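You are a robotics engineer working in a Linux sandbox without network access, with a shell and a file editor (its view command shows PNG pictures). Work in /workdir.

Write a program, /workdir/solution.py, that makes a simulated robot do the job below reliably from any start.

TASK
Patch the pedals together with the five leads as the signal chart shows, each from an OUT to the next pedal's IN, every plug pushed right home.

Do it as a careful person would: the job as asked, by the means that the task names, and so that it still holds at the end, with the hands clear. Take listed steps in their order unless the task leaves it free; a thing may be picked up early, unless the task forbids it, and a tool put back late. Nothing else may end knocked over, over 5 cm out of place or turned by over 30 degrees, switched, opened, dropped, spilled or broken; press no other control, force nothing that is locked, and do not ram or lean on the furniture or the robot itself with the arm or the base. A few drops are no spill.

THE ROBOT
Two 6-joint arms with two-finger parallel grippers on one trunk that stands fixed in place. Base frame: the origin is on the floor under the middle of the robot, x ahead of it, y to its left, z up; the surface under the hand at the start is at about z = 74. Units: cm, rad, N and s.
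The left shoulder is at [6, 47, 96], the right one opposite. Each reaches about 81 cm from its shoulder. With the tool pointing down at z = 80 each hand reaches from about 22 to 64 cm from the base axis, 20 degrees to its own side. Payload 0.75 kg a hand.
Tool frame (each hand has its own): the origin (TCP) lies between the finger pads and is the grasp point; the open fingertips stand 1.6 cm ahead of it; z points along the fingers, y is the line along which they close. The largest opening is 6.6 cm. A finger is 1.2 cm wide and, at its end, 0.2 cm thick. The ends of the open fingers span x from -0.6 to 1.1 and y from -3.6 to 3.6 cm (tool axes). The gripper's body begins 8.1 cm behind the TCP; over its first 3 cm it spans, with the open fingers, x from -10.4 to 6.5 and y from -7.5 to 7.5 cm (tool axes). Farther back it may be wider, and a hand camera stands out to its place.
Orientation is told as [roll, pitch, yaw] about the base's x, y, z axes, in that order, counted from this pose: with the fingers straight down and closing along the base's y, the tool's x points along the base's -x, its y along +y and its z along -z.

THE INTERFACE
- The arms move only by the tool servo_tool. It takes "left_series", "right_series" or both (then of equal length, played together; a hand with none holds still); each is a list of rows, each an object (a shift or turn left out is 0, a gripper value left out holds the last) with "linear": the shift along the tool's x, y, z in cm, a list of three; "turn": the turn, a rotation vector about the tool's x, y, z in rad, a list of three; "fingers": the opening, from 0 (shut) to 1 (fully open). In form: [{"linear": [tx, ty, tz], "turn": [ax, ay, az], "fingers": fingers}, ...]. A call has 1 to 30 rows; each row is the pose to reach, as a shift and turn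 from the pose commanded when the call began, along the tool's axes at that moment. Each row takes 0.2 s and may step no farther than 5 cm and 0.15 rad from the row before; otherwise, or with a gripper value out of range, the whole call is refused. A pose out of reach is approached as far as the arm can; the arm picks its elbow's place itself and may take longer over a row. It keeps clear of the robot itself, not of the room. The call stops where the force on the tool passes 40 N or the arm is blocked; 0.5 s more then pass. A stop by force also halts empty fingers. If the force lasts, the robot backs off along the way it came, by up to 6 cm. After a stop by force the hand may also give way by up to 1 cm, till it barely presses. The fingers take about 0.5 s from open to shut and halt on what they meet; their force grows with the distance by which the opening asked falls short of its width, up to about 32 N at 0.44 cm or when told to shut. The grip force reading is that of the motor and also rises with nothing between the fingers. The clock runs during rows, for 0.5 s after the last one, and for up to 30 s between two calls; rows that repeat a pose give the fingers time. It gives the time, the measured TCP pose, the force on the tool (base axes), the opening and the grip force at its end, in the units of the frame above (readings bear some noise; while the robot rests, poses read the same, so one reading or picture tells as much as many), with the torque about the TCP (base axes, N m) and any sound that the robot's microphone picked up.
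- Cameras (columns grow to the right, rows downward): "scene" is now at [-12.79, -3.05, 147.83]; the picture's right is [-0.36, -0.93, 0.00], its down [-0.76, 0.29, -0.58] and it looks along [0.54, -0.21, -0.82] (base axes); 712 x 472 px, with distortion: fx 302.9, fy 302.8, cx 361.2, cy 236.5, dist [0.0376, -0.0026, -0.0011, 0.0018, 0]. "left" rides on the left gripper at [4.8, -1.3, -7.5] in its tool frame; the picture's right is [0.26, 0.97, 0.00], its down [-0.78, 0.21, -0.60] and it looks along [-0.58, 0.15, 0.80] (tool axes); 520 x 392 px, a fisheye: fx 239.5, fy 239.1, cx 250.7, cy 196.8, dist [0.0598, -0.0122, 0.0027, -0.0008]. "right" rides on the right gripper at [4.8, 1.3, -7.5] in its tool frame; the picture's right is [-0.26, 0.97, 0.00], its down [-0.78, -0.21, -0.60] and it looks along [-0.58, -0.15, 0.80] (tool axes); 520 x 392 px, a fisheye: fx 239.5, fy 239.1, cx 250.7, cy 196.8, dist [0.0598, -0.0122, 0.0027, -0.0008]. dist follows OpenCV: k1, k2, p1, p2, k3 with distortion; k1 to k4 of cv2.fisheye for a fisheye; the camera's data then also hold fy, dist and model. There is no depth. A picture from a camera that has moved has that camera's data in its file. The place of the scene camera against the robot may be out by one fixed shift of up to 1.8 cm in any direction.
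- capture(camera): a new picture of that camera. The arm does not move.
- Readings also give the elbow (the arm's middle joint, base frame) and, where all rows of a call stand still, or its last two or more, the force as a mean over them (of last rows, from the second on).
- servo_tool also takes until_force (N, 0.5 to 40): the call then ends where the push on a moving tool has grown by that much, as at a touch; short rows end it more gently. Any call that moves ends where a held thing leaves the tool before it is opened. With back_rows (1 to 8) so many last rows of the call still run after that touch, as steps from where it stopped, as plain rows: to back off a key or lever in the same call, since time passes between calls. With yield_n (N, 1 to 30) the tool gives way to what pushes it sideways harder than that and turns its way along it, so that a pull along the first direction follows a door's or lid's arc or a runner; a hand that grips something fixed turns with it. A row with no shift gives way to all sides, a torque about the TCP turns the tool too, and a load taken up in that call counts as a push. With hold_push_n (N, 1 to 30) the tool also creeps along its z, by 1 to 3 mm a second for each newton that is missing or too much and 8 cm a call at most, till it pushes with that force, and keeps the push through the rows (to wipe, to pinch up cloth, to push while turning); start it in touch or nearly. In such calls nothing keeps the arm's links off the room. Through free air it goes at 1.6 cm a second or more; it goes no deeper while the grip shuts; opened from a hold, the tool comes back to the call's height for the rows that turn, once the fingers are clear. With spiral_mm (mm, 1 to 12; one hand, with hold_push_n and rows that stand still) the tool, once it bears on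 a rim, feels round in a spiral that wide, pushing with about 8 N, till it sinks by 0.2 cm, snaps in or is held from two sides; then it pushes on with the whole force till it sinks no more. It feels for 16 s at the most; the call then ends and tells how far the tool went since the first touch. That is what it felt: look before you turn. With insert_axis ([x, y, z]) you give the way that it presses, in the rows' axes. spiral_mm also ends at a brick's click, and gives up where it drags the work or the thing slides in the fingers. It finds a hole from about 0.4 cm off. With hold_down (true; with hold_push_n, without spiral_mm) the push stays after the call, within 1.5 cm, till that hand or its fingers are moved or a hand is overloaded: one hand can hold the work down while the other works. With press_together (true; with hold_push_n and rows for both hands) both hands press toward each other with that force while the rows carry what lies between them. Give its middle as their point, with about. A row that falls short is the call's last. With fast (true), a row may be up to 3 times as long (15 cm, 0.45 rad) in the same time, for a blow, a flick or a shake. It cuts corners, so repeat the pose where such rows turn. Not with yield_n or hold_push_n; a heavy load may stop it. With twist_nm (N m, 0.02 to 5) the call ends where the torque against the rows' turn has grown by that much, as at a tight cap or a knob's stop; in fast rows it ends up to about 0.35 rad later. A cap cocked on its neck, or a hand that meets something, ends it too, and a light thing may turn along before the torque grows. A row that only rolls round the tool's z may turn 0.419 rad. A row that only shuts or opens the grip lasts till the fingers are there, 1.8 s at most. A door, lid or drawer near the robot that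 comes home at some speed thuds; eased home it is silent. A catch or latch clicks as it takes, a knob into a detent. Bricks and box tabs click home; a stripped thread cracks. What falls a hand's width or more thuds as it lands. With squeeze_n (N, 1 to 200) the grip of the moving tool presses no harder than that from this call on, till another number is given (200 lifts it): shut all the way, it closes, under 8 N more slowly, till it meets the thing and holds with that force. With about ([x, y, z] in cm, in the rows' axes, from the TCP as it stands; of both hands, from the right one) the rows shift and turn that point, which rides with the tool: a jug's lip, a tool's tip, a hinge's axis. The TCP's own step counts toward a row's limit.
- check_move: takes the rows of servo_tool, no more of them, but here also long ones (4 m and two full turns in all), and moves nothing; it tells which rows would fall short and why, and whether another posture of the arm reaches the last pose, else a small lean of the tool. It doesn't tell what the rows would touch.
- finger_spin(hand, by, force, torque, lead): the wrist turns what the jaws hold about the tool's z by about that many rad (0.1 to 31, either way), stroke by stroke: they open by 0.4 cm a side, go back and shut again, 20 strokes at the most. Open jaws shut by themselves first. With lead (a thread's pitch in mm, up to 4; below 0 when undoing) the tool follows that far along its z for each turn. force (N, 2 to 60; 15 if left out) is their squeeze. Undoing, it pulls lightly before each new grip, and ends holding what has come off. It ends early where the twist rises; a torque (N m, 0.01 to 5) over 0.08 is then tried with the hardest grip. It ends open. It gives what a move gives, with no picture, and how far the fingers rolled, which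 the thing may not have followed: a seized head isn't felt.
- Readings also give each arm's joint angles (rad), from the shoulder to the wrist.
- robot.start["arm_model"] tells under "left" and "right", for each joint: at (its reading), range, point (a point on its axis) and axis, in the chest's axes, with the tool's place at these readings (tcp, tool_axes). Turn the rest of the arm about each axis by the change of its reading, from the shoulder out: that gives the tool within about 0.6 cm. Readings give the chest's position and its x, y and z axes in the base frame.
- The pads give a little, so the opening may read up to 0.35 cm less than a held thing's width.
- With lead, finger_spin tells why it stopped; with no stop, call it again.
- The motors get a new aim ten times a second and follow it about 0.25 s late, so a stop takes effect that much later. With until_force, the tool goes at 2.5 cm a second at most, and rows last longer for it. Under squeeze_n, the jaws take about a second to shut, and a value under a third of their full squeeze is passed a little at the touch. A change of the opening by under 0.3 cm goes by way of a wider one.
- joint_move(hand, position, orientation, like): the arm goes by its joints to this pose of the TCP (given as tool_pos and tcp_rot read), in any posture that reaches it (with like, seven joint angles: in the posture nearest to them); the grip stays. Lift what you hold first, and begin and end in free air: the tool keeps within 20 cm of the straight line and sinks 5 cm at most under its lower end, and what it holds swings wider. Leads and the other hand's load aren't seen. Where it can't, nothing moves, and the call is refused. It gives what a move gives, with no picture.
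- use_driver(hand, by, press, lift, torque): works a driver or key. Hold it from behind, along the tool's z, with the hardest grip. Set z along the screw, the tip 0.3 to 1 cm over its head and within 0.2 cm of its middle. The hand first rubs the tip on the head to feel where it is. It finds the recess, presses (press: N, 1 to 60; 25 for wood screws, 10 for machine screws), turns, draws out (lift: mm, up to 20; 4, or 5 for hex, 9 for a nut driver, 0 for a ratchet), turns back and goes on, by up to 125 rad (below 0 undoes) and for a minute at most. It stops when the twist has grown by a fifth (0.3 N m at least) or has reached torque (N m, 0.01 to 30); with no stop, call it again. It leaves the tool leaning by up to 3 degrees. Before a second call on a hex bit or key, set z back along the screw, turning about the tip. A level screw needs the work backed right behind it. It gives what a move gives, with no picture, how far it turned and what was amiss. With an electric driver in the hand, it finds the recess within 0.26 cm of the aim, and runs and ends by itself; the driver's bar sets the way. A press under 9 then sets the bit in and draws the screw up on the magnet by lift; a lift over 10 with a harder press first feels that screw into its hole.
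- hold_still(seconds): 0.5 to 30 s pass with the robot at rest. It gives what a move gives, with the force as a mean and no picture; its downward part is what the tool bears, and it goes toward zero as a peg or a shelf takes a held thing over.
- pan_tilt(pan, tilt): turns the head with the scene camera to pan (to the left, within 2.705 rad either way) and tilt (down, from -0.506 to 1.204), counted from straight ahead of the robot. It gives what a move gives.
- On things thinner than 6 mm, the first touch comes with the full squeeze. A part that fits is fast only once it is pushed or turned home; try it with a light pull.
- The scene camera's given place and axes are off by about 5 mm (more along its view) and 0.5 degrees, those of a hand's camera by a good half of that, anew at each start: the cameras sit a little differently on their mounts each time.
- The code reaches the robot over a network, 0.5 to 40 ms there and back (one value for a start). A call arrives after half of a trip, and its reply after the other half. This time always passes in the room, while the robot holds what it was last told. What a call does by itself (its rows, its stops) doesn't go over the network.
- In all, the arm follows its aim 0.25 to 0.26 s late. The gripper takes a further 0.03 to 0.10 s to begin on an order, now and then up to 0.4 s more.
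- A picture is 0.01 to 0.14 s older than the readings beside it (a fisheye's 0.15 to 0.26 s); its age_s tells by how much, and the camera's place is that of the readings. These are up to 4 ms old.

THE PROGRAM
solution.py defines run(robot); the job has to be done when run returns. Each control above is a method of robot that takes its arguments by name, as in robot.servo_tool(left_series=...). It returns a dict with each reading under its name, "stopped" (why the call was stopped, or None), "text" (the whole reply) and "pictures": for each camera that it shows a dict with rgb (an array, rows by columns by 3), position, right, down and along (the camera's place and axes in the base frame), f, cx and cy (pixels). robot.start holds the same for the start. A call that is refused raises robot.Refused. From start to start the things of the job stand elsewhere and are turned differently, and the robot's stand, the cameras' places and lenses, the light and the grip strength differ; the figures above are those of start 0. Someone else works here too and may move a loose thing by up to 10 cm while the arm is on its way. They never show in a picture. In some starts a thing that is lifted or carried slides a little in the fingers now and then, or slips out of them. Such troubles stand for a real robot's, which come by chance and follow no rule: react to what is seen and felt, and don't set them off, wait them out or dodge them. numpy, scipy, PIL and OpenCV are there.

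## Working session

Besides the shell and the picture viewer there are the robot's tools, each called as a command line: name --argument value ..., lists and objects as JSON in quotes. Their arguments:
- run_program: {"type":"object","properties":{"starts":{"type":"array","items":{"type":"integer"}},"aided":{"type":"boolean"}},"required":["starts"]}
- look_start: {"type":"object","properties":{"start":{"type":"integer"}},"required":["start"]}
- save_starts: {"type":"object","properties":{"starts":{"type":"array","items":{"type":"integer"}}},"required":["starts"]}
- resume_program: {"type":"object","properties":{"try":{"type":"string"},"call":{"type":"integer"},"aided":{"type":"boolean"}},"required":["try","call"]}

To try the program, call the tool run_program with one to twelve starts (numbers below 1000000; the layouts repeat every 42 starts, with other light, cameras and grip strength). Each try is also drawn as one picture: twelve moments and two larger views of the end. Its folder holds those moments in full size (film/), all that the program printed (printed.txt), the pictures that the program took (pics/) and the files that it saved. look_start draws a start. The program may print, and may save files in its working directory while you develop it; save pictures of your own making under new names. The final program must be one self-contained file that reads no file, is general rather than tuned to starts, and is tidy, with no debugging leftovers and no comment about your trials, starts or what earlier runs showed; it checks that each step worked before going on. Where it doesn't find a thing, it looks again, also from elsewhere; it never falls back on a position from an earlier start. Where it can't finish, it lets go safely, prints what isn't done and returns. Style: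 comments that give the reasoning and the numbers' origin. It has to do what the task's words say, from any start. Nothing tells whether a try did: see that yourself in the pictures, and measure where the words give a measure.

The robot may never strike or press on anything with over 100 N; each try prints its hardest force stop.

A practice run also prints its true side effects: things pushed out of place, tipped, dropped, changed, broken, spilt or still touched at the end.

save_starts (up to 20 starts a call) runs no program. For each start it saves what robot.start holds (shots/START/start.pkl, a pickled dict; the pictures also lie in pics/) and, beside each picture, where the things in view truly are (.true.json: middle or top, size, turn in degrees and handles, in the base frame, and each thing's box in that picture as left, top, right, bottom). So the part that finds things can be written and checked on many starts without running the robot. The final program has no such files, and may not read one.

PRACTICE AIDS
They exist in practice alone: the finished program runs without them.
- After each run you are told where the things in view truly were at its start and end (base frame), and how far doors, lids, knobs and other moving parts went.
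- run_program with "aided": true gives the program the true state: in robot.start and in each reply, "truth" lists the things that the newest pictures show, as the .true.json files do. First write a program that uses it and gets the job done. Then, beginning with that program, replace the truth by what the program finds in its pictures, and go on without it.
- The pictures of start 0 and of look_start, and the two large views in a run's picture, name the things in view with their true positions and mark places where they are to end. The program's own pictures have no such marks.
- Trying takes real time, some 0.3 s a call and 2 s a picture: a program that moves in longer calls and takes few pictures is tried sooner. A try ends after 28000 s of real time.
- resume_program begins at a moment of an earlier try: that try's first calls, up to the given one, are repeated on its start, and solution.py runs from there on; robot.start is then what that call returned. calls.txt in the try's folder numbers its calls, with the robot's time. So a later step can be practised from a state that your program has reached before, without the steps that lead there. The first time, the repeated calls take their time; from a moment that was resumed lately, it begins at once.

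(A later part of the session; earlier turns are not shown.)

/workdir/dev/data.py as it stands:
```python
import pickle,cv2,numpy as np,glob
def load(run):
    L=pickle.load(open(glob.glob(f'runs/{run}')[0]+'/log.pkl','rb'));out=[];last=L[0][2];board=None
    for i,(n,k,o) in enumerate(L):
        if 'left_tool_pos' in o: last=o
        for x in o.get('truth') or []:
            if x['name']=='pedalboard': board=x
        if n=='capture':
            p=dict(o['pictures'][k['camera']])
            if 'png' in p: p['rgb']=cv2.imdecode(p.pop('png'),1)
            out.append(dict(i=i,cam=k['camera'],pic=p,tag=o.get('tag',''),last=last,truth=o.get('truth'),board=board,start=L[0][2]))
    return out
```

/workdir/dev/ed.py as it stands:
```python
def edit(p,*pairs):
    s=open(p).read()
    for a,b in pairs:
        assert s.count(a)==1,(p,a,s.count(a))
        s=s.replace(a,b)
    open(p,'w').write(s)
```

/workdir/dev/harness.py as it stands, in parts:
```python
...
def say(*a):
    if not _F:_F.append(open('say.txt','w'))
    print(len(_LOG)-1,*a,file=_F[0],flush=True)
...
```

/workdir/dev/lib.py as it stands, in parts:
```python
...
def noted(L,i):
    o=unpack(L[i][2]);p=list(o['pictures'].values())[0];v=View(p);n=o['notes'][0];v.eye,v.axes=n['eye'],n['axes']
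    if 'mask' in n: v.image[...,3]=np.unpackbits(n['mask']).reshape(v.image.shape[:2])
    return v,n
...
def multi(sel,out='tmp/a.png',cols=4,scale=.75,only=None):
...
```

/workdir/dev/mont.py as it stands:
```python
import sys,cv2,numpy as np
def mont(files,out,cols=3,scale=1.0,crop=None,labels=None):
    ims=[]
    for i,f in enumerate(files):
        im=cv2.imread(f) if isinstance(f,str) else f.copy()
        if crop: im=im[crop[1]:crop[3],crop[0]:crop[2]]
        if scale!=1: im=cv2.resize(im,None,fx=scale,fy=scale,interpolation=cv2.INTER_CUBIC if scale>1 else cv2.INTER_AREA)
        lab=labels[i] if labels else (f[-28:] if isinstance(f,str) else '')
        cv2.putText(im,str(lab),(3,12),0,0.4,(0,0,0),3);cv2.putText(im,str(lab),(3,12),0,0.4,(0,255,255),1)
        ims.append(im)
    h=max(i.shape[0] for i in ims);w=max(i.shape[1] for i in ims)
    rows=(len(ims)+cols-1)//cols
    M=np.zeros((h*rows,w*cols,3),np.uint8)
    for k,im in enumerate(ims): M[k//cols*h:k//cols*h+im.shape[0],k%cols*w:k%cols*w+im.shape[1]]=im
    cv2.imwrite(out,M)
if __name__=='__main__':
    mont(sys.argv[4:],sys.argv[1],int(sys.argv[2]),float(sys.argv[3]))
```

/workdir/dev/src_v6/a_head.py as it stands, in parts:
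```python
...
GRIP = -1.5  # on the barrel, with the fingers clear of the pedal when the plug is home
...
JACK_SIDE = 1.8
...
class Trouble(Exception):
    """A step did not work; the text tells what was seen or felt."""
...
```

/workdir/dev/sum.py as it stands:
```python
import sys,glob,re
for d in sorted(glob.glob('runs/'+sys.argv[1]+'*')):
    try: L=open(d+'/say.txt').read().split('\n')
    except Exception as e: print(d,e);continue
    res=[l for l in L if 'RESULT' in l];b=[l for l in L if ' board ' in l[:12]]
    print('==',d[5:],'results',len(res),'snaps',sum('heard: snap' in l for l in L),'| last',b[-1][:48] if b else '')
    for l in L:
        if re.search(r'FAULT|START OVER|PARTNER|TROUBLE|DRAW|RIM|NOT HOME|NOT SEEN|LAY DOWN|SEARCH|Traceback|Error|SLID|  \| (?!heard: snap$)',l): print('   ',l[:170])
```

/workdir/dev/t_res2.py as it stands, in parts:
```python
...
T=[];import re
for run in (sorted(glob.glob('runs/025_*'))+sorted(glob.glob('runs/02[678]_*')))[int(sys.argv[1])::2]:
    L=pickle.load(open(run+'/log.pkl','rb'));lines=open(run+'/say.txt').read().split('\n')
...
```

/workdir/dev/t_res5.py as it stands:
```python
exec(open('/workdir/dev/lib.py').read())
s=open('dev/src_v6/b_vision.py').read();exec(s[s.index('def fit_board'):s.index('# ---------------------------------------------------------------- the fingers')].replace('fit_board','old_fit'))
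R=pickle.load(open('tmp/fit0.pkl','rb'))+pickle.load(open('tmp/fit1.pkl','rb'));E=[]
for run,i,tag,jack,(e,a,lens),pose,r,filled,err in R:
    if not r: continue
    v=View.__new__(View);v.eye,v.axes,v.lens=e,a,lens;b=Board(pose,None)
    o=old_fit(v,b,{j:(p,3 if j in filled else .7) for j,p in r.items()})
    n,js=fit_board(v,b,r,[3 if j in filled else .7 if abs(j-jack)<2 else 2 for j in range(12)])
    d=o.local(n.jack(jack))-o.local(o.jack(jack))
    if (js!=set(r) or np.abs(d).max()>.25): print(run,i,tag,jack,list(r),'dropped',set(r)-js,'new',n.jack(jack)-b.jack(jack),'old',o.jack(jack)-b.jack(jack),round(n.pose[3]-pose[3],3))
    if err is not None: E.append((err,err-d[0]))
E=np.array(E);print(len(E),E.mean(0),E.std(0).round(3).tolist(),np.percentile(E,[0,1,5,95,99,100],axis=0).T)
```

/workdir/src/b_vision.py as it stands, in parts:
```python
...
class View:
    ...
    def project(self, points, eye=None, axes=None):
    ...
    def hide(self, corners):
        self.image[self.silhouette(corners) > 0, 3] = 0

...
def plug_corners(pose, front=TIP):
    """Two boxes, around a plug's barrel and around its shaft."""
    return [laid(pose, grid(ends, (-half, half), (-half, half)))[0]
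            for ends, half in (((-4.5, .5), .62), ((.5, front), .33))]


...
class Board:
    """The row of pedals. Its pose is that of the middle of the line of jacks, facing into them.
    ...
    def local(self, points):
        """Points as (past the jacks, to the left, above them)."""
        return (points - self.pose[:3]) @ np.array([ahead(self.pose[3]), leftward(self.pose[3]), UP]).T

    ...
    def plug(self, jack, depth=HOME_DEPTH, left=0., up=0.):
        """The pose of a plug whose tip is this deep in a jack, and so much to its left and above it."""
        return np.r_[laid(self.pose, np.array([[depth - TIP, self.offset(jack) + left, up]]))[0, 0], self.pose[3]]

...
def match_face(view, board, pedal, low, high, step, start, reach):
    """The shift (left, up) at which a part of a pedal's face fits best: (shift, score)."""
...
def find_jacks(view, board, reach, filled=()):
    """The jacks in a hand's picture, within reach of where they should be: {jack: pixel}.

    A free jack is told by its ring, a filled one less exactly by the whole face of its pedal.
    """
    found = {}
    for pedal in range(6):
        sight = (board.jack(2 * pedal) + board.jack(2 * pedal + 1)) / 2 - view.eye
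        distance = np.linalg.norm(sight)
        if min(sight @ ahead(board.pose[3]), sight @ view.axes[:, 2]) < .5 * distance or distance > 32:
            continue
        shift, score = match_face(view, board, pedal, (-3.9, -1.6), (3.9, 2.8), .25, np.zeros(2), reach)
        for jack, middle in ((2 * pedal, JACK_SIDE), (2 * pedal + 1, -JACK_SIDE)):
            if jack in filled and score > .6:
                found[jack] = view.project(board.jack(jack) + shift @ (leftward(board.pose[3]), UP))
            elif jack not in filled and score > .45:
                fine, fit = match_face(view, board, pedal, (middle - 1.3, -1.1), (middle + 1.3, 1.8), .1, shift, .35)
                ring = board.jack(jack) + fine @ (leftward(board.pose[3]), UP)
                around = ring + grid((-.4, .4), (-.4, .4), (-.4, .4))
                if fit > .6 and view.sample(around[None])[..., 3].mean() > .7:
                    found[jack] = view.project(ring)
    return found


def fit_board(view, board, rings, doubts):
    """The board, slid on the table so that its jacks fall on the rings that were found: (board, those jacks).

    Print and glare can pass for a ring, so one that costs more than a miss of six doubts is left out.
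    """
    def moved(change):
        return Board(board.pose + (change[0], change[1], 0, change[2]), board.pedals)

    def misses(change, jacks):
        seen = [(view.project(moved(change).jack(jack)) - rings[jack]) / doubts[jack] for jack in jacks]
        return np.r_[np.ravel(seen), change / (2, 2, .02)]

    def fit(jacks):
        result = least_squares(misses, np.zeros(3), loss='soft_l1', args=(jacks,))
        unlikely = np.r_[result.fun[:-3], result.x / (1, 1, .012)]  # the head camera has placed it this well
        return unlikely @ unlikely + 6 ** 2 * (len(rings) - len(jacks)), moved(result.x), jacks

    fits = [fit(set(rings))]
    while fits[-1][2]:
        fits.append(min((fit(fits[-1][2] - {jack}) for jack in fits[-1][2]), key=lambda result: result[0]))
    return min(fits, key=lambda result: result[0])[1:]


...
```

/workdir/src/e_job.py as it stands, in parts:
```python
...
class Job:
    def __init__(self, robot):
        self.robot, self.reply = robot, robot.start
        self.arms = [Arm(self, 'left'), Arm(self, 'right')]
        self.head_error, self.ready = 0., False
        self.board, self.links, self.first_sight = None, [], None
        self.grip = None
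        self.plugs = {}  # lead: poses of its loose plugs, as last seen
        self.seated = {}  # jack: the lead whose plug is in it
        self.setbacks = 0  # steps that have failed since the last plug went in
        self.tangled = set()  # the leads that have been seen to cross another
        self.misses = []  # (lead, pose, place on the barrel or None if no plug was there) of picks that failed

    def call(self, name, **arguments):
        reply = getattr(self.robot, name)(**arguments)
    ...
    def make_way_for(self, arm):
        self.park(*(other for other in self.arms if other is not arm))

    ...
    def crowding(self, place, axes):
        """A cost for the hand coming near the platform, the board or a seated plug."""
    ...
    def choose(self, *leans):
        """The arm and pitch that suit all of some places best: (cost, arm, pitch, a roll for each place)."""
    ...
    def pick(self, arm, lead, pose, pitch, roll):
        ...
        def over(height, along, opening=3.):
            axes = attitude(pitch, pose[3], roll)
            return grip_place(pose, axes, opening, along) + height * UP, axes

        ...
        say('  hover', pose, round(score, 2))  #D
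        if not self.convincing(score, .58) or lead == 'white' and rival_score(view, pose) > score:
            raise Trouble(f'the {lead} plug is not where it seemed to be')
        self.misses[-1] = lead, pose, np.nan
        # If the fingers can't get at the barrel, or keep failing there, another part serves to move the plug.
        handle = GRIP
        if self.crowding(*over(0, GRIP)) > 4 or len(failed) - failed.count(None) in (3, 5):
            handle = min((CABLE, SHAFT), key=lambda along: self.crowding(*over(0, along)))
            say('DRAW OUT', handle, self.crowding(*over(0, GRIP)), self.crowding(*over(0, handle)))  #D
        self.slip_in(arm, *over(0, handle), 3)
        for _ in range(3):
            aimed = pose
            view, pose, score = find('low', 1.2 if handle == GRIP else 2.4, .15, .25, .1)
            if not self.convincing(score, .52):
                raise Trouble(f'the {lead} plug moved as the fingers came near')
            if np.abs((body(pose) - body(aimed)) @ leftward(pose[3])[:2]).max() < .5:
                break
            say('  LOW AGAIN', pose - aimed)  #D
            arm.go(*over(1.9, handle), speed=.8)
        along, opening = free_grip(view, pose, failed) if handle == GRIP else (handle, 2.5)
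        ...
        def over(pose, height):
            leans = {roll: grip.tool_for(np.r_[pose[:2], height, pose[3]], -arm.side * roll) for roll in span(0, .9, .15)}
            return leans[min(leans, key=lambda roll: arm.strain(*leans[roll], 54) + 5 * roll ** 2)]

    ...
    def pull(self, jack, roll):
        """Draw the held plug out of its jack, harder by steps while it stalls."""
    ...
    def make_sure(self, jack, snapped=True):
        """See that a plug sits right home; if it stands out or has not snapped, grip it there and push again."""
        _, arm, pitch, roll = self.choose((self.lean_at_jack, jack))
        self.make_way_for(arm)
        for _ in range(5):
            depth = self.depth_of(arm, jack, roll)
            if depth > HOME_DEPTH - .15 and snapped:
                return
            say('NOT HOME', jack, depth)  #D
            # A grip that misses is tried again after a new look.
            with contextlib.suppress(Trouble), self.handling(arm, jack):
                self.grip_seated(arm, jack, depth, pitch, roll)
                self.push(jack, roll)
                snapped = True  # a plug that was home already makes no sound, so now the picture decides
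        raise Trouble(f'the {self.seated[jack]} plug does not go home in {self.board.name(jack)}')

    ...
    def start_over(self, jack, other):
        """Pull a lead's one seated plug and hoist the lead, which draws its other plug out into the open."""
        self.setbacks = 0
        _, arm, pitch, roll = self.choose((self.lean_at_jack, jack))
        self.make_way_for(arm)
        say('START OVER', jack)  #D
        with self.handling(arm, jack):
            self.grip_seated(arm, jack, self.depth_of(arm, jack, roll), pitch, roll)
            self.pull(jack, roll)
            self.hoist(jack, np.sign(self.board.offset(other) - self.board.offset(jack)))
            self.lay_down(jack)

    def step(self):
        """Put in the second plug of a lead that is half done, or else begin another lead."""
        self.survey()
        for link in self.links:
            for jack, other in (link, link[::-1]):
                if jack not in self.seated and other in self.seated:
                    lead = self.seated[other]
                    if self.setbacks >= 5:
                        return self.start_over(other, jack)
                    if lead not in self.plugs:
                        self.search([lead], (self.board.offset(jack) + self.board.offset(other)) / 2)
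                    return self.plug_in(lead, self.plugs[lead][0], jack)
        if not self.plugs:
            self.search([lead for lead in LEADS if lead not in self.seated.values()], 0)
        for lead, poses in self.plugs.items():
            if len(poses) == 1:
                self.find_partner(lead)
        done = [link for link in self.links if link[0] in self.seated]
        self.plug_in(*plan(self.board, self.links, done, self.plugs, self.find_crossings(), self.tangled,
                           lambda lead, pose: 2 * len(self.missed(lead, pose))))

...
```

```bash
cd /workdir && python3 dev/sum.py 030 | grep -v "SEARCH" | cut -c1-150 | head -150
```

```text
== 030_start295 results 12 snaps 12 | last 739 board 0.94 [ 0.02 -0.01  0.   -0.  ] [(49.6,
    31 FAULT cable
    33 DRAW OUT 2.0 0.0 0.0
    46 LAY DOWN white [35.68  1.68 74.65 -0.05]
    49 TROUBLE the white plug lay awkwardly
    190 FAULT over
    192 START OVER 8
    205      | heard: pop
    213 LAY DOWN green [35.63 -0.73 74.65 -0.05]
    245   in hand -0.03 nod -0.05 score 0.77 SLID
    374 FAULT drop at 4 [40.43 28.43 78.54 -0.06]
    378 TROUBLE the yellow plug slipped out of the fingers
    530 FAULT drop at 1 [36.93 18.17 83.01 -0.04]
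    531      | heard: thud
    534 TROUBLE the red plug slipped out of the fingers
    554   in hand -0.03 nod -0.06 score 0.79 SLID
    579 FAULT over
    581 START OVER 4
    595      | heard: pop
    603 LAY DOWN red [30.01  9.22 74.65 -0.04]
    671 FAULT drop at 4 [40.62 33.95 78.52 -0.05]
    675 TROUBLE the red plug slipped out of the fingers
    679 DRAW OUT -5.6 6.109745104222175 1.2744156237470352
    691 LAY DOWN red [37.16 32.96 74.65  0.79]
    694 TROUBLE the red plug lay awkwardly
== 030_start296 results 6 snaps 6 | last 766 board 0.95 [0.01 0.01 0.   0.  ] [(57.2, 0.3
    81 FAULT cable
    83 DRAW OUT -5.6 0.0 0.0
    92 TROUBLE the blue plug moved as the fingers came near
    191 FAULT over
    193 START OVER 7
    206      | heard: pop
    214 LAY DOWN white [38.97 -7.72 74.65 -0.02]
    331 FAULT drop at 4 [ 46.4  -10.52  78.53  -0.02]
    335 TROUBLE the green plug slipped out of the fingers
    341 PARTNER green [ 39.75 -26.11  74.65  -0.79] NONE [(46.3, -11.8, 75.1, -4.0, 75), (39.6, -27.0, 74.7, -47.0, 90)]
    401 TROUBLE something kept the fingers from the table
    416 TROUBLE something kept the fingers from the table
    429 TROUBLE something kept the fingers from the table
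    433 DRAW OUT -5.6 2.0644875234306403 1.7262589496511211
    440 TROUBLE the green plug moved as the fingers came near
    449 TROUBLE the green plug moved as the fingers came near
    452 START OVER 8
    458 TROUBLE what the fingers hold does not look like the green plug
    465 DRAW OUT -5.6 12.328811974070348 4.201455692996363
    471      | stopped in row 4 (right hand): the force on the tool passed its limit at 40 N (the readings are from after the stop); the commanded pos
    472      | stopped in row 5 (right hand): the force on the tool passed its limit at 40 N (the readings are from after the stop); the commanded pos
    474 TROUBLE something kept the fingers from the table
    481 DRAW OUT -5.6 10.374338778425928 4.672893439184744
    486 TROUBLE the green plug moved as the fingers came near
    491 TROUBLE the green plug is not where it seemed to be
    499 DRAW OUT -5.6 10.10878504902099 6.29333780991428
    504      | stopped in row 7 (right hand): the force on the tool passed its limit at 40 N (the readings are from after the stop); the commanded pos
    505 TROUBLE the right arm was stopped: stopped in row 7 (right hand): the force on the tool passed its limit at 40 N (the readings are from after 
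    507 START OVER 8
    514 TROUBLE the green plug is not to be seen in REVERB IN
    519 TROUBLE the green plug is not where it seemed to be
    558 TROUBLE no loose green plug is to be seen
    563 TROUBLE the green plug is not where it seemed to be
    569 TROUBLE the green plug is not where it seemed to be
    571 START OVER 8
    578 TROUBLE the green plug is not to be seen in REVERB IN
    617 TROUBLE no loose green plug is to be seen
    656 TROUBLE no loose green plug is to be seen
    661 TROUBLE the green plug is not where it seemed to be
    669 DRAW OUT -5.6 9.910698666293685 0.0
    676 TROUBLE the green plug moved as the fingers came near
    678 START OVER 8
    685 TROUBLE the green plug is not to be seen in REVERB IN
    690 TROUBLE the green plug is not where it seemed to be
    697 DRAW OUT -5.6 9.583154800082267 6.67811444708765
    703      | stopped in row 3 (right hand): the force on the tool passed its limit at 40 N (the readings are from after the stop); the commanded pos
    704      | stopped in row 4 (right hand): the force on the tool passed its limit at 40 N (the readings are from after the stop); the commanded pos
    706 TROUBLE something kept the fingers from the table
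    745 TROUBLE no loose green plug is to be seen
    750 TROUBLE the green plug is not where it seemed to be
    753 START OVER 8
    758 TROUBLE the fingers shut to 0.9 cm on the green plug
    763 TROUBLE the green plug is not where it seemed to be
    771 DRAW OUT -5.6 13.08353014028856 7.958508887389401
    778      | stopped in row 5 (right hand): the force on the tool passed its limit at 40 N (the readings are from after the stop); the commanded pos
    779 TROUBLE the right arm was stopped: stopped in row 5 (right hand): the force on the tool passed its limit at 40 N (the readings are from after 
== 030_start297 results 11 snaps 11 | last 760 board 0.94 [ 0.36  0.12  0.   -0.01] [(49.0,
    114 RIM
    116   in hand -0.05 nod -0.05 score 0.63 SLID
    125 RIM
    136 RIM
    147 RIM
    158 RIM
    159 LAY DOWN white [30.21 -1.01 74.65  0.76]
    162 TROUBLE the white plug does not find REVERB IN
    209 FAULT cable
    211 DRAW OUT 2.0 0.0 0.0
    223 LAY DOWN yellow [34.16 21.58 74.65  0.01]
    226 TROUBLE the yellow plug lay awkwardly
    426 FAULT drop at 4 [34.7  -8.34 83.05  0.01]
    430 TROUBLE the green plug slipped out of the fingers
    454   in hand -0.10 nod -0.09 score 0.63 SLID
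    480 FAULT over
    482 START OVER 10
    488 TROUBLE what the fingers hold does not look like the green plug
    509   in hand -0.03 nod -0.07 score 0.66 SLID
    509 FAULT drop at 2 [33.79  7.03 81.96  0.01]
    513 TROUBLE the green plug slipped out of the fingers
    537   in hand -0.03 nod 0.05 score 0.75 SLID
    582 FAULT drop at 4 [37.55 18.22 78.56  0.01]
    586 TROUBLE the red plug slipped out of the fingers
    632 FAULT over
    634 START OVER 4
    648      | heard: pop
    656 LAY DOWN red [30.03  7.53 74.65  0.01]
    747 NOT HOME 1 2.925
== 030_start299 results 13 snaps 13 | last 849 board 0.94 [ 0.02 -0.02  0.    0.  ] [(59.7,
    31 FAULT cable
    33 DRAW OUT -5.6 0.0 0.0
    46 LAY DOWN yellow [44.73 13.32 74.65  0.03]
    49 TROUBLE the yellow plug lay awkwardly
    252 FAULT drop at 2 [ 42.89  24.62 110.81   0.03]
    253      | heard: thud
    256 TROUBLE the yellow plug slipped out of the fingers
    401 FAULT over
    403 START OVER 3
    416      | heard: pop
    424 LAY DOWN blue [46.65 14.82 74.65  0.03]
    500 FAULT drop at 4 [50.64  3.29 78.65  0.03]
    504 TROUBLE the blue plug slipped out of the fingers
    525   in hand -0.20 nod -0.09 score 0.67 SLID
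    547      | stopped in row 4 (left hand): the force on the tool passed its limit at 40 N (the readings are from after the stop); the commanded pose
    593 FAULT over
    595 START OVER 4
    607      | heard: pop
    615 LAY DOWN red [38.37 22.62 74.65  0.03]
    684 FAULT drop at 4 [49.61 27.29 78.54  0.03]
    688 TROUBLE the red plug slipped out of the fingers
    695 DRAW OUT -5.6 10.406117437995764 0.11179848807897827
    700 TROUBLE the red plug moved as the fingers came near
    707 DRAW OUT -5.6 10.428388686442126 0.16124358453025514
    712 TROUBLE the red plug moved as the fingers came near
    716 TROUBLE the left arm did not get to where it was sent
    722 TROUBLE the red plug is not where it seemed to be
    724 START OVER 4
    738      | heard: pop
    746 LAY DOWN red [38.36 22.47 74.65  0.03]
    778 RIM
== 030_start305 results 11 snaps 11 | last 670 board 0.93 [ 0.96  0.23  0.   -0.03] [(52.4,
    31 FAULT cable
    33 DRAW OUT 2.0 0.0 0.0
    45 LAY DOWN yellow [30.52 21.64 74.65 -0.04]
    48 TROUBLE the yellow plug lay awkwardly
    209   in hand 0.08 nod 0.10 score 0.60 SLID
```

```bash
cd /workdir && awk '$1>=95 && $1<=160' runs/030_start297/say.txt | grep -v " to \[" | grep -v "seen\|choose" | cut -c1-170 | grep -v "push [24]" | head -60; grep calibrated runs/030_start297/say.txt; grep -c RIM runs/030*/say.txt; grep DROPPED runs/030*/say.txt | cut -c1-150
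```

```text
98   touch 0.61 usual 0.40
100   held 1.14 [-0.05  0.01 -0.01  0.  ] 0.74 [(27.0, 2.7, 74.7, 73.0, 91), (42.2, -12.2, 78.6, 0.0, 91)]
103   in hand -0.03 nod -0.02 score 0.58 
103   rings [8] [] moved [-0.33 -0.1   0.   -0.  ]
105   in hand -0.03 nod -0.04 score 0.64 
105   rings [8] [] moved [ 0.17 -0.05  0.    0.  ]
108   aim 0 0 [-0.56  0.   -0.06] TRUE d -0.90 l 0.10 v 0.18 yaw 0 tilt 92
109   push 0 depth -0.14 off [-0.03  0.05] rot [ 0.  -0.1  0.1] [-10.  12.   2.] TRUE d -0.50 l 0.10 v 0.28 yaw 0 tilt 92
110   push 0 depth 0.30 off [ 0.04 -0.04] rot [ 0.  -0.1  0.1] [-9. 13.  2.] TRUE d 0.00 l 0.20 v 0.18 yaw 0 tilt 92
111   push 0 depth 0.33 off [-0.13 -0.11] rot [ 0.1  0.2 -0.1] [-12.  14.   4.] TRUE d 0.00 l -0.00 v 0.18 yaw 0 tilt 92
114 RIM
116   in hand -0.05 nod -0.05 score 0.63 SLID
116   rings [8] [] moved [-0.01  0.01  0.   -0.  ]
119   aim 0 0.25 [-0.47 -0.09  0.28] TRUE d -0.80 l -0.06 v 0.46 yaw -1 tilt 94
120   push 0 depth -0.05 off [0.02 0.04] rot [-0.1  0.1  0.1] [-8. 13.  3.] TRUE d -0.40 l 0.04 v 0.46 yaw -1 tilt 94
121   push 0 depth 0.34 off [ 0.01 -0.02] rot [-0.2  0.1  0.1] [-10.  12.   2.] TRUE d -0.00 l 0.04 v 0.36 yaw -1 tilt 94
122   push 0 depth 0.35 off [-0.11 -0.06] rot [-0.   0.5 -0.1] [-12.  14.   3.] TRUE d -0.00 l -0.06 v 0.36 yaw -1 tilt 94
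125 RIM
127   in hand 0.03 nod 0.02 score 0.62 
127   rings [8] [] moved [0.04 0.02 0.   0.  ]
130   aim 0 -0.25 [-0.55  0.09 -0.28] TRUE d -0.90 l 0.14 v -0.21 yaw -1 tilt 95
131   push 0 depth -0.09 off [ 0.02 -0.05] rot [ 0.1  0.3 -0.3] [-10.  13.   2.] TRUE d -0.40 l 0.14 v -0.14 yaw -1 tilt 94
132   push 0 depth 0.27 off [-0.03 -0.05] rot [ 0.1  0.3 -0.3] [-10.  13.   4.] TRUE d -0.00 l 0.04 v -0.14 yaw -1 tilt 94
133   push 0 depth 0.28 off [-0.08 -0.11] rot [ 0.2  0.4 -0.4] [-10.  11.   6.] TRUE d -0.00 l 0.04 v -0.14 yaw -1 tilt 94
136 RIM
138   in hand 0.03 nod 0.02 score 0.62 
138   rings [8] [] moved [0.01 0.01 0.   0.  ]
141   aim 0.25 0 [-0.52  0.28 -0.03] TRUE d -0.80 l 0.34 v 0.09 yaw -1 tilt 95
142   push 0 depth -0.12 off [-0.    0.02] rot [-0.1  0.3 -0.2] [-10.  12.   2.] TRUE d -0.40 l 0.34 v 0.16 yaw -1 tilt 94
143   push 0 depth 0.27 off [ 0.02 -0.07] rot [-0.1  0.3 -0.2] [-9. 12.  3.] TRUE d -0.00 l 0.34 v 0.16 yaw -1 tilt 94
144   push 0 depth 0.28 off [-0.13 -0.14] rot [-0.   0.6 -0.4] [-13.  13.   3.] TRUE d -0.00 l 0.24 v 0.06 yaw -1 tilt 94
147 RIM
149   in hand 0.00 nod 0.01 score 0.62 
149   rings [8] [] moved [-0.01  0.02  0.   -0.  ]
152   aim -0.25 0 [-0.52 -0.3  -0.  ] TRUE d -0.80 l -0.16 v 0.09 yaw -1 tilt 95
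153   push 0 depth -0.12 off [-0.02 -0.04] rot [-0.1 -0.  -0.2] [-9. 12.  2.] TRUE d -0.40 l -0.16 v 0.09 yaw -1 tilt 95
154   push 0 depth 0.29 off [0.03 0.04] rot [-0.1 -0.  -0.2] [-10.  12.   2.] TRUE d -0.00 l -0.06 v 0.19 yaw -1 tilt 95
155   push 0 depth 0.28 off [-0.12 -0.1 ] rot [-0.   0.2 -0.4] [-13.  14.   3.] TRUE d -0.00 l -0.26 v 0.06 yaw -1 tilt 94
158 RIM
159 LAY DOWN white [30.21 -1.01 74.65  0.76]
15 calibrated left [-0.69  0.35  0.2   3.32 -1.48  2.1 ] [-0.74 -0.45  0.6 ] [-0.53  0.27 -0.2 ] 0.36404246595664347
26 calibrated right [ 1.46  0.23 -0.41 -3.36 -0.46  1.25] [-0.42 -0.57  0.  ] [-0.1  -0.42  0.37] 0.4021686646611329
runs/030_start295/say.txt:0
runs/030_start296/say.txt:0
runs/030_start297/say.txt:5
runs/030_start299/say.txt:1
runs/030_start305/say.txt:0
runs/030_start306/say.txt:0
runs/030_start319/say.txt:1
runs/030_start327/say.txt:4
runs/030_start297/say.txt:507   rings [] [10, 11] moved [-2.11  3.54  0.   -0.  ] DROPPED {6}
runs/030_start306/say.txt:892   rings [] [4, 5, 6, 7] moved [-0.15 -0.02  0.    0.  ] DROPPED {0}
runs/030_start327/say.txt:282   rings [10, 6] [11] moved [0.16 0.06 0.   0.  ] DROPPED {7}
```

```bash
cd /workdir && awk '$1>=452 && $1<=460 || $1>=507 && $1<=514' runs/030_start296/say.txt | grep -v " to \[" | cut -c1-170; cat > dev/t.py <<'EOF'
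exec(open('/workdir/dev/lib.py').read())
multi([('030_start296',list(range(392,402))+list(range(452,470))+list(range(507,515)))],cols=4,scale=.9)
EOF
python3 dev/t.py
```

```text
452 board 0.95 [ 0.01 -0.    0.    0.  ] [(57.2, 0.3, 78.5, -1.0, 0)]
452   seen yellow [33.49 20.45 74.65  0.34] 0.94
452   seen red [32.99 26.35 74.65 -0.34] 0.94
452   seen yellow [36.29 14.96 74.65  0.33] 0.94
452   seen red [34.99 31.2  74.65 -0.35] 0.93
452   seen green [42.22 -9.64 74.65  2.66] 0.51
452 choose [(0.1, 'right', array([18.,  0.]))]
452 START OVER 8
454   rings [9] [8, 6, 7] moved [-0.06  0.04  0.   -0.  ]
454   seat 8 [ 0.2  -0.16 -0.07  0.  ] 0.54 TRUE d 3.01 l 0.05 v 0.00 yaw 1 tilt 90
457   held 1.2 [ 0.03 -0.03 -0.07  0.  ] 0.45 [(49.4, -14.1, 74.8, -26.0, 81), (50.5, -11.6, 78.6, -2.0, 91)]
458 TROUBLE what the fingers hold does not look like the green plug
460 board 0.95 [0.01 0.01 0.   0.  ] [(57.2, 0.3, 78.5, -1.0, 0)]
460   seen yellow [33.49 20.46 74.65  0.36] 0.94
460   seen red [32.97 26.36 74.65 -0.35] 0.94
460   seen yellow [36.24 14.94 74.65  0.33] 0.94
460   seen red [34.99 31.21 74.65 -0.34] 0.92
507 board 0.95 [0.01 0.01 0.   0.  ] [(57.2, 0.3, 78.5, -1.0, 0)]
507   seen yellow [33.47 20.46 74.65  0.34] 0.94
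507   seen red [32.97 26.36 74.65 -0.35] 0.94
507   seen yellow [36.29 14.97 74.65  0.33] 0.94
507   seen red [35.01 31.19 74.65 -0.34] 0.92
507   seen green [35.59 -5.83 74.65  1.39] 0.49
507 choose [(0.1, 'right', array([18.,  0.]))]
507 START OVER 8
509   rings [9] [8, 6, 7] moved [-0.05  0.02  0.    0.  ]
509   seat 8 [ 0.3  -0.05 -0.05  0.  ] 0.5 TRUE d 3.01 l -0.08 v 0.06 yaw -1 tilt 89
511   rings [4, 5, 9, 11] [6, 7, 8, 10] moved [ 0.02 -0.03  0.   -0.  ]
511   seat 8 [ 0.28 -0.06 -0.09  0.  ] 0.5 TRUE d 3.01 l -0.08 v 0.06 yaw -1 tilt 89
513   rings [] [] moved [0. 0. 0. 0.]
514 TROUBLE the green plug is not to be seen in REVERB IN
```

View /workdir/tmp/a.png

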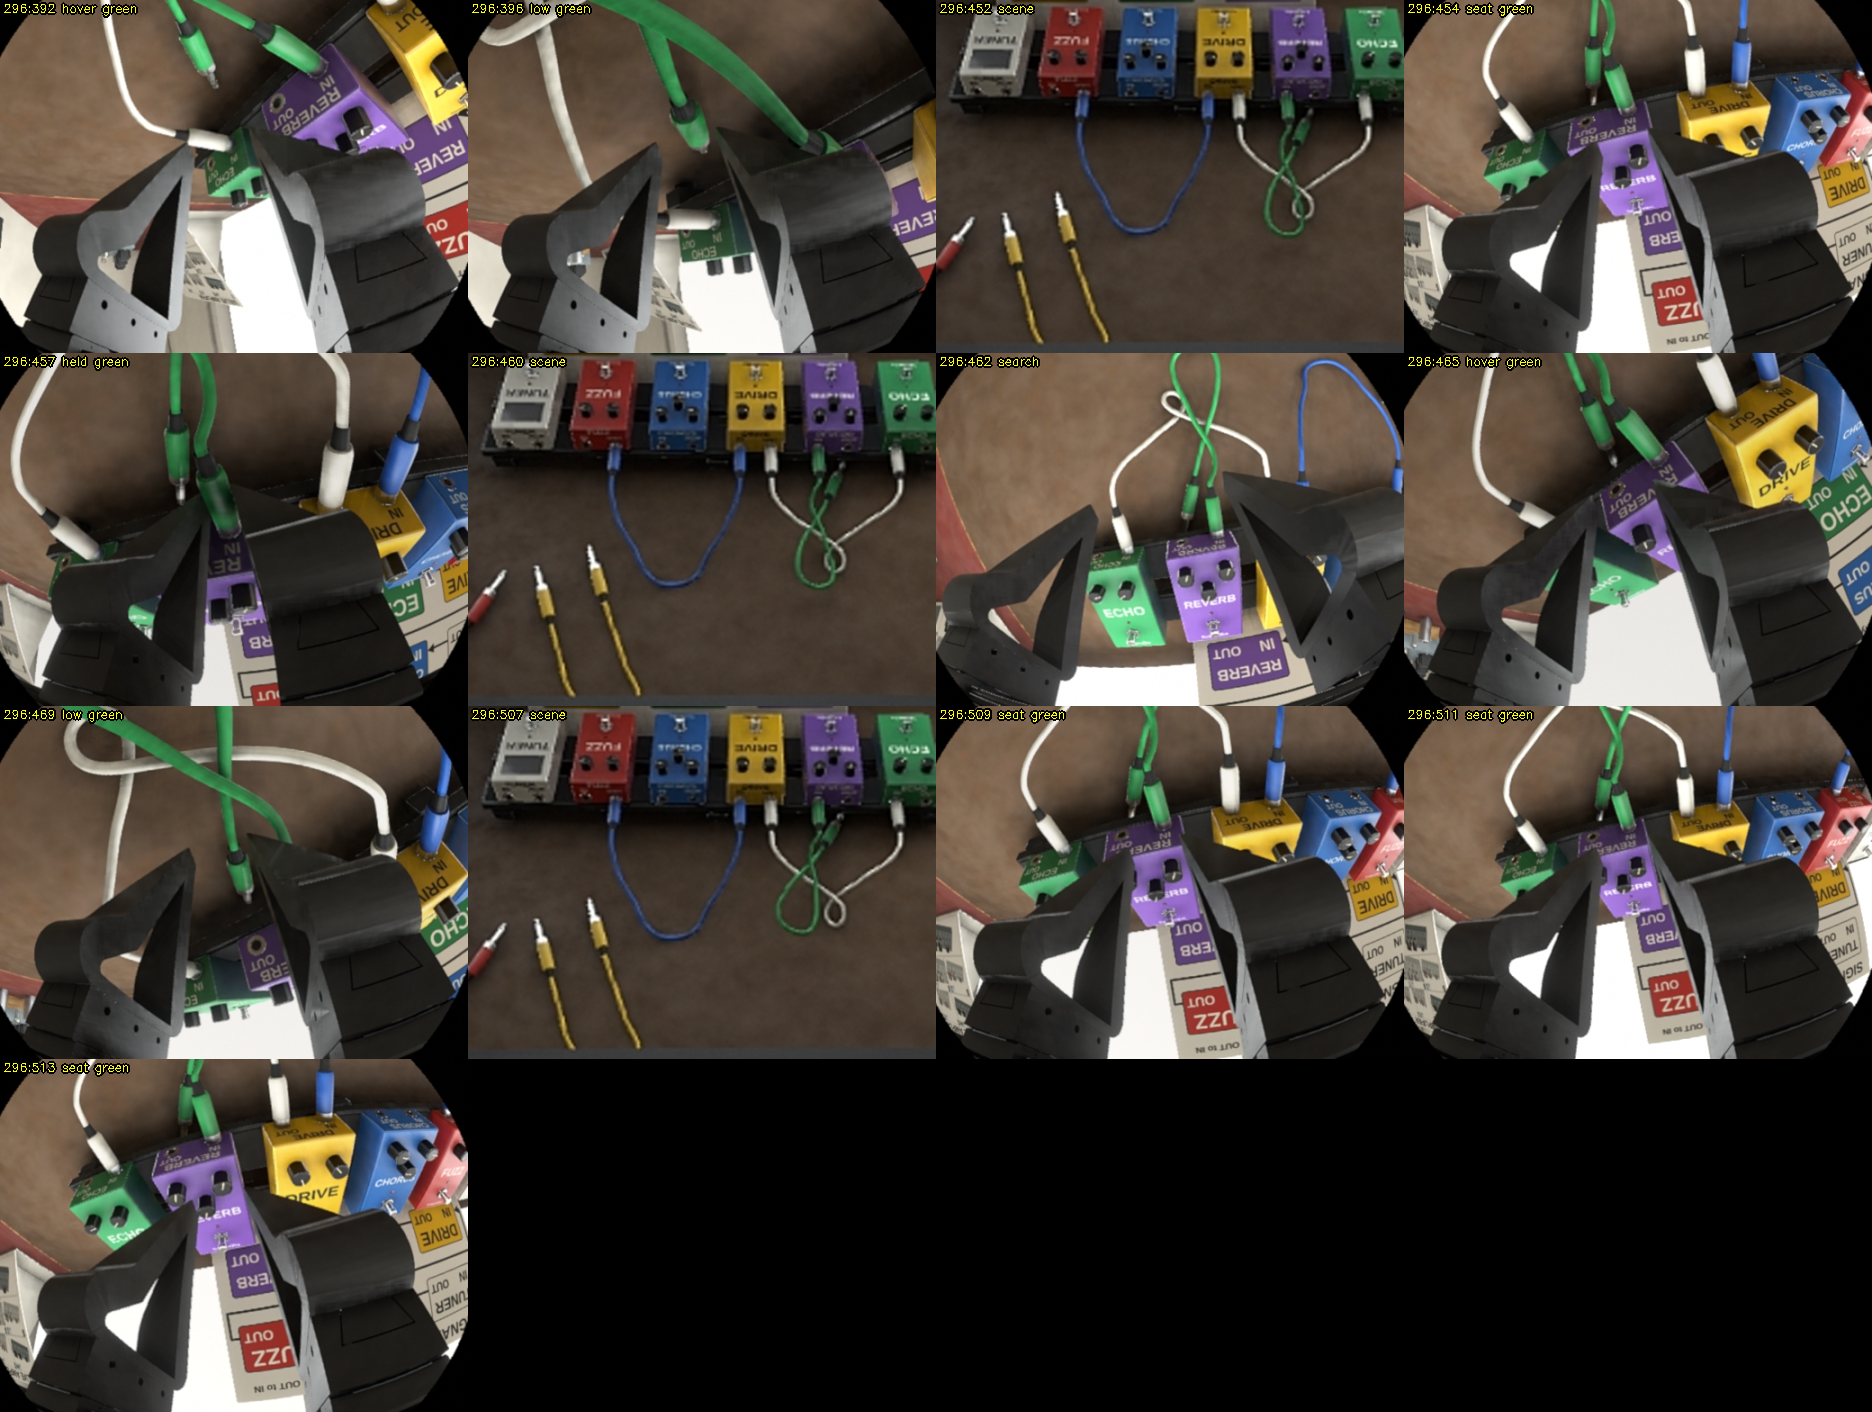

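```bash
cd /workdir && python3 - <<'EOF'
exec(open('dev/ed.py').read())
edit('src/e_job.py',
('''        self.setbacks = 0
        _, arm, pitch, roll = self.choose((self.lean_at_jack, jack))
        self.make_way_for(arm)
        say('START OVER', jack)  #D
''','''        _, arm, pitch, roll = self.choose((self.lean_at_jack, jack))
        self.make_way_for(arm)
        say('START OVER', jack)  #D
'''),
('''            self.pull(jack, roll)
''','''            self.pull(jack, roll)
            self.setbacks = 0
'''),
('''                    if self.setbacks >= 5:
''','''                    if self.setbacks >= 5 and self.setbacks % 2:  # by turns with more tries at the loose plug
'''),
('''            say('DRAW OUT', handle, self.crowding(*over(0, GRIP)), self.crowding(*over(0, handle)))  #D
''','''            say('DRAW OUT', handle, self.crowding(*over(0, GRIP)), self.crowding(*over(0, handle)))  #D
            if self.crowding(*over(0, handle)) > 4:
                raise Trouble(f'the fingers cannot get at the {lead} plug')
'''))
edit('src/b_vision.py',
('''        for jack, middle in ((2 * pedal, JACK_SIDE), (2 * pedal + 1, -JACK_SIDE)):
''','''        if np.abs(shift).max() > reach + .6:
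            continue
        for jack, middle in ((2 * pedal, JACK_SIDE), (2 * pedal + 1, -JACK_SIDE)):
'''),
('''    Print and glare can pass for a ring, so one that costs more than a miss of six doubts is left out.
''','''    Print and glare can pass for a ring, so one is left out where it disagrees with the rest, or with the
    board's last pose, by some 5 to 10 pixels: the more doubt there is about it, the more readily.
'''),
('''        return unlikely @ unlikely + 6 ** 2 * (len(rings) - len(jacks)), moved(result.x), jacks
''','''        return unlikely @ unlikely + sum(36 / doubts[jack] for jack in set(rings) - jacks), moved(result.x), jacks
'''))
EOF
cp tmp/fit0.pkl tmp/fit0_old.pkl; cp tmp/fit1.pkl tmp/fit1_old.pkl
sed -i "s#runs/02\[678\]_\*#runs/02[678]_*')+glob.glob('runs/030_start297#" dev/t_res2.py
(python3 dev/t_res2.py 0 > tmp/r0 2>&1 & python3 dev/t_res2.py 1 > tmp/r1 2>&1; wait); cat tmp/r0 tmp/r1; python3 dev/t_res5.py; python3 - <<'EOF'
import pickle
ld=lambda s:{(r[0],r[1]):r for k in (0,1) for r in pickle.load(open(f'/workdir/tmp/fit{k}{s}.pkl','rb'))}
N,O=ld(''),ld('_old')
for k in O:
    if k in N and set(N[k][6])!=set(O[k][6]) and k[0]!='028_start306': print(k,O[k][2:4],list(O[k][6]),list(N[k][6]))
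print(N['030_start297',507][6])
EOF
```

```text
028_start297 281 high 3 [6, 7] dropped set() new [-0.2  0.1  0. ] old [-0.53  0.1   0.  ] 0.003
028_start297 488 high 7 [6, 7, 10, 11] dropped {10, 11} new [-0.05 -0.11  0.  ] old [-0.07 -0.1   0.  ] -0.001
028_start301 409 high 2 [0, 4, 5, 6, 7] dropped {0} new [-0.01 -0.03  0.  ] old [-0.13  0.03  0.  ] 0.0
028_start305 71 stage 6 [6, 9, 10] dropped set() new [0.3 0.4 0. ] old [0.31 0.14 0.  ] -0.021
028_start305 166 stage 5 [0, 5, 8, 9] dropped set() new [0.17 0.15 0.  ] old [-0.12  0.08  0.  ] -0.004
028_start305 619 stage 8 [8, 11] dropped {11} new [0.45 0.56 0.  ] old [0.27 0.49 0.  ] 0.0
030_start297 507 high 7 [6, 10, 11] dropped {6} new [-2.12  3.54  0.  ] old [-1.49  2.41  0.  ] -0.002
026_start296 479 stage 2 [2, 3, 4, 6, 7] dropped {4} new [0.24 0.06 0.  ] old [-0.32 -0.09  0.  ] -0.017
026_start305 56 stage 7 [2, 3, 7, 10, 11] dropped {3} new [0.08 0.24 0.  ] old [-0.19  0.19  0.  ] -0.005
026_start305 204 stage 5 [0, 1, 5, 8, 9] dropped {1} new [0.09 0.09 0.  ] old [-0.07  0.06  0.  ] -0.004
027_start305 225 stage 5 [0, 1, 5, 8, 9] dropped {1} new [0.07 0.14 0.  ] old [-0.03  0.11  0.  ] -0.003
027_start319 632 high 3 [1, 2, 4, 5, 6, 7] dropped {2} new [-0.06  0.02  0.  ] old [-0.08 -0.02  0.  ] 0.001
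027_start327 259 stage 10 [6, 7, 10, 11] dropped {7} new [ 0.28 -0.03  0.  ] old [0.26 0.01 0.  ] 0.005
028_start306 929 high 2 [3] dropped {3} new [0. 0. 0.] old [-3.28  1.45  0.  ] 0.0
028_start306 1002 high 2 [3] dropped {3} new [0. 0. 0.] old [-3.71  1.58  0.  ] 0.0
539 [0.15 0.15] [0.089, 0.089] [[-0.1  -0.05  0.01  0.3   0.37  0.39]
 [-0.1  -0.05  0.01  0.31  0.37  0.39]]
('025_start265', 60) ('stage', 3) [3, 6] [3]
('027_start331', 192) ('stage', 6) [1, 6, 10, 11] [6, 10, 11]
{6: array([284.22157861, 218.74577687]), 10: array([114.64123979, 142.46466857]), 11: array([ 86.77959562, 133.08613429])}
```

```bash
cd /workdir && awk '$1>=480 && $1<=512' runs/030_start297/say.txt | grep -v " to \[" | cut -c1-170; cat > dev/t.py <<'EOF'
exec(open('/workdir/dev/lib.py').read())
PED=['TUNER','FUZZ','CHORUS','DRIVE','REVERB','ECHO']
run='030_start297'
L=pickle.load(open(f'runs/{run}/log.pkl','rb'))
res=[(int(l.split()[0]),l.split()[2],int(l.split()[3])) for l in open(f'runs/{run}/say.txt') if 'RESULT' in l]
ims=[]
for i in (507,509):
    v,nt=noted(L,i)
    for c in plug_corners(nt['grip']): v.hide(c)
    b=Board(nt['board'],PED);filled={j for c,l,j in res if c<=i}
    print(i,nt['tag'],b.pose,b.local(v.eye),filled)
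    for j in filled: v.hide(plug_corners(b.plug(j))[0])
    r=find_jacks(v,b,2.5,filled)
    im=v.lens['rgb'][...,::-1].copy();im[v.image[...,3]==0]//=2
    im=cv2.resize(im,None,fx=1.5,fy=1.5)
    for j in range(12):
        p=v.project(b.jack(j))*1.5;cv2.circle(im,tuple(int(x) for x in p),3,(0,255,0),1)
    for j,p in r.items():
        print(j,p,v.project(b.jack(j)));cv2.circle(im,tuple(int(x*1.5) for x in p),6,(0,0,255),1)
    for k in (3,4,5): print(k,match_face(v,b,k,(-3.9,-1.6),(3.9,2.8),.25,np.zeros(2),2.5),match_face(v,b,k,(-3.9,-1.6),(3.9,2.8),.25,np.zeros(2),.5))
    ims.append(im)
mont(ims,'tmp/a.png',2,1)
EOF
python3 dev/t.py
```

```text
480   rings [9] [8, 10, 11] moved [-0.18  0.03  0.    0.  ]
480   seat 10 [ 0.2   0.   -0.01  0.  ] 0.77 TRUE d 3.00 l 0.00 v 0.06 yaw 0 tilt 89
480 RESULT green 10
480 FAULT over
482 board 0.94 [ 0.03 -0.02  0.    0.  ] [(48.7, 12.6, 78.5, 0.0, 0)]
482   seen red [27.   29.98 74.65 -0.45] 0.95
482   seen red [29.65 34.43 74.65 -0.47] 0.93
482   seen green [25.9   5.65 74.65  1.24] 0.76
482 choose [(0.0, 'right', array([18.,  0.]))]
482 START OVER 10
484   rings [9] [8, 10, 11] moved [-0.1   0.04  0.   -0.  ]
484   seat 10 [ 0.2   0.01 -0.01  0.  ] 0.78 TRUE d 3.00 l 0.00 v 0.06 yaw 0 tilt 89
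487   held 1.15 [-0.05 -0.01 -0.02  0.  ] 0.4 [(26.7, 6.1, 74.7, 74.0, 90), (42.2, -8.6, 78.6, -1.0, 91)]
488 TROUBLE what the fingers hold does not look like the green plug
490 board 0.94 [ 0.03 -0.01  0.    0.  ] [(48.7, 12.6, 78.5, 0.0, 0)]
490   seen red [27.02 29.98 74.65 -0.45] 0.95
490   seen red [29.65 34.43 74.65 -0.47] 0.93
490   seen green [25.88  5.67 74.65  1.24] 0.88
490 choose [(2.3, 'left', array([ 11.,   9., -10.]))]
492   hover [25.98  5.7  74.65  1.28] 0.82
496   low [26.01  5.82 74.65  1.29] 0.82 grip -1.5 2.5
502   touch 0.58 usual 0.32
504   held 1.22 [0.   0.03 0.   0.  ] 0.79 [(26.6, 6.1, 74.7, 75.0, 90), (42.2, -8.6, 78.6, -1.0, 91)]
507   in hand 0.00 nod -0.04 score 0.69 
507   rings [] [10, 11] moved [-2.11  3.54  0.   -0.  ] DROPPED {6}
507   rings [] [] moved [0. 0. 0. 0.]
509   in hand -0.03 nod -0.07 score 0.66 SLID
509   rings [] [6] moved [-0.17 -0.02  0.   -0.  ]
509 FAULT drop at 2 [33.79  7.03 81.96  0.01]
507 high green [42.23 11.95 78.6   0.01] [-14.55  -6.74  12.69] {2, 3, 5, 6, 8, 10, 11}
6 [284.22 218.75] [282.79 220.77]
10 [114.64 142.46] [ 88.15 151.72]
11 [ 86.78 133.09] [ 61.6  141.85]
3 (array([ 0.09, -0.26]), 0.7175793647766113) (array([ 0.09, -0.25]), 0.717741072177887)
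4 (array([ 2.62, -0.21]), 0.1894306093454361) (array([-0.5, -0.5]), 0.0)
5 (array([ 1.48, -2.24]), 0.634829580783844) (array([-0.69, -0.31]), 0.3909814953804016)
509 high green [42.23 11.95 78.6   0.01] [-15.43  -4.42  12.02] {2, 3, 5, 6, 8, 10, 11}
6 [253.54 223.11] [253.2  224.36]
3 (array([ 0.  , -0.14]), 0.6330828666687012) (array([ 0.  , -0.12]), 0.6329779624938965)
4 (array([-3.19,  1.24]), 0.0323246531188488) (array([-0.5, -0.5]), 0.0)
5 (array([ 1.89, -2.08]), 0.42728373408317566) (array([-0.59, -0.25]), 0.443146288394928)
```

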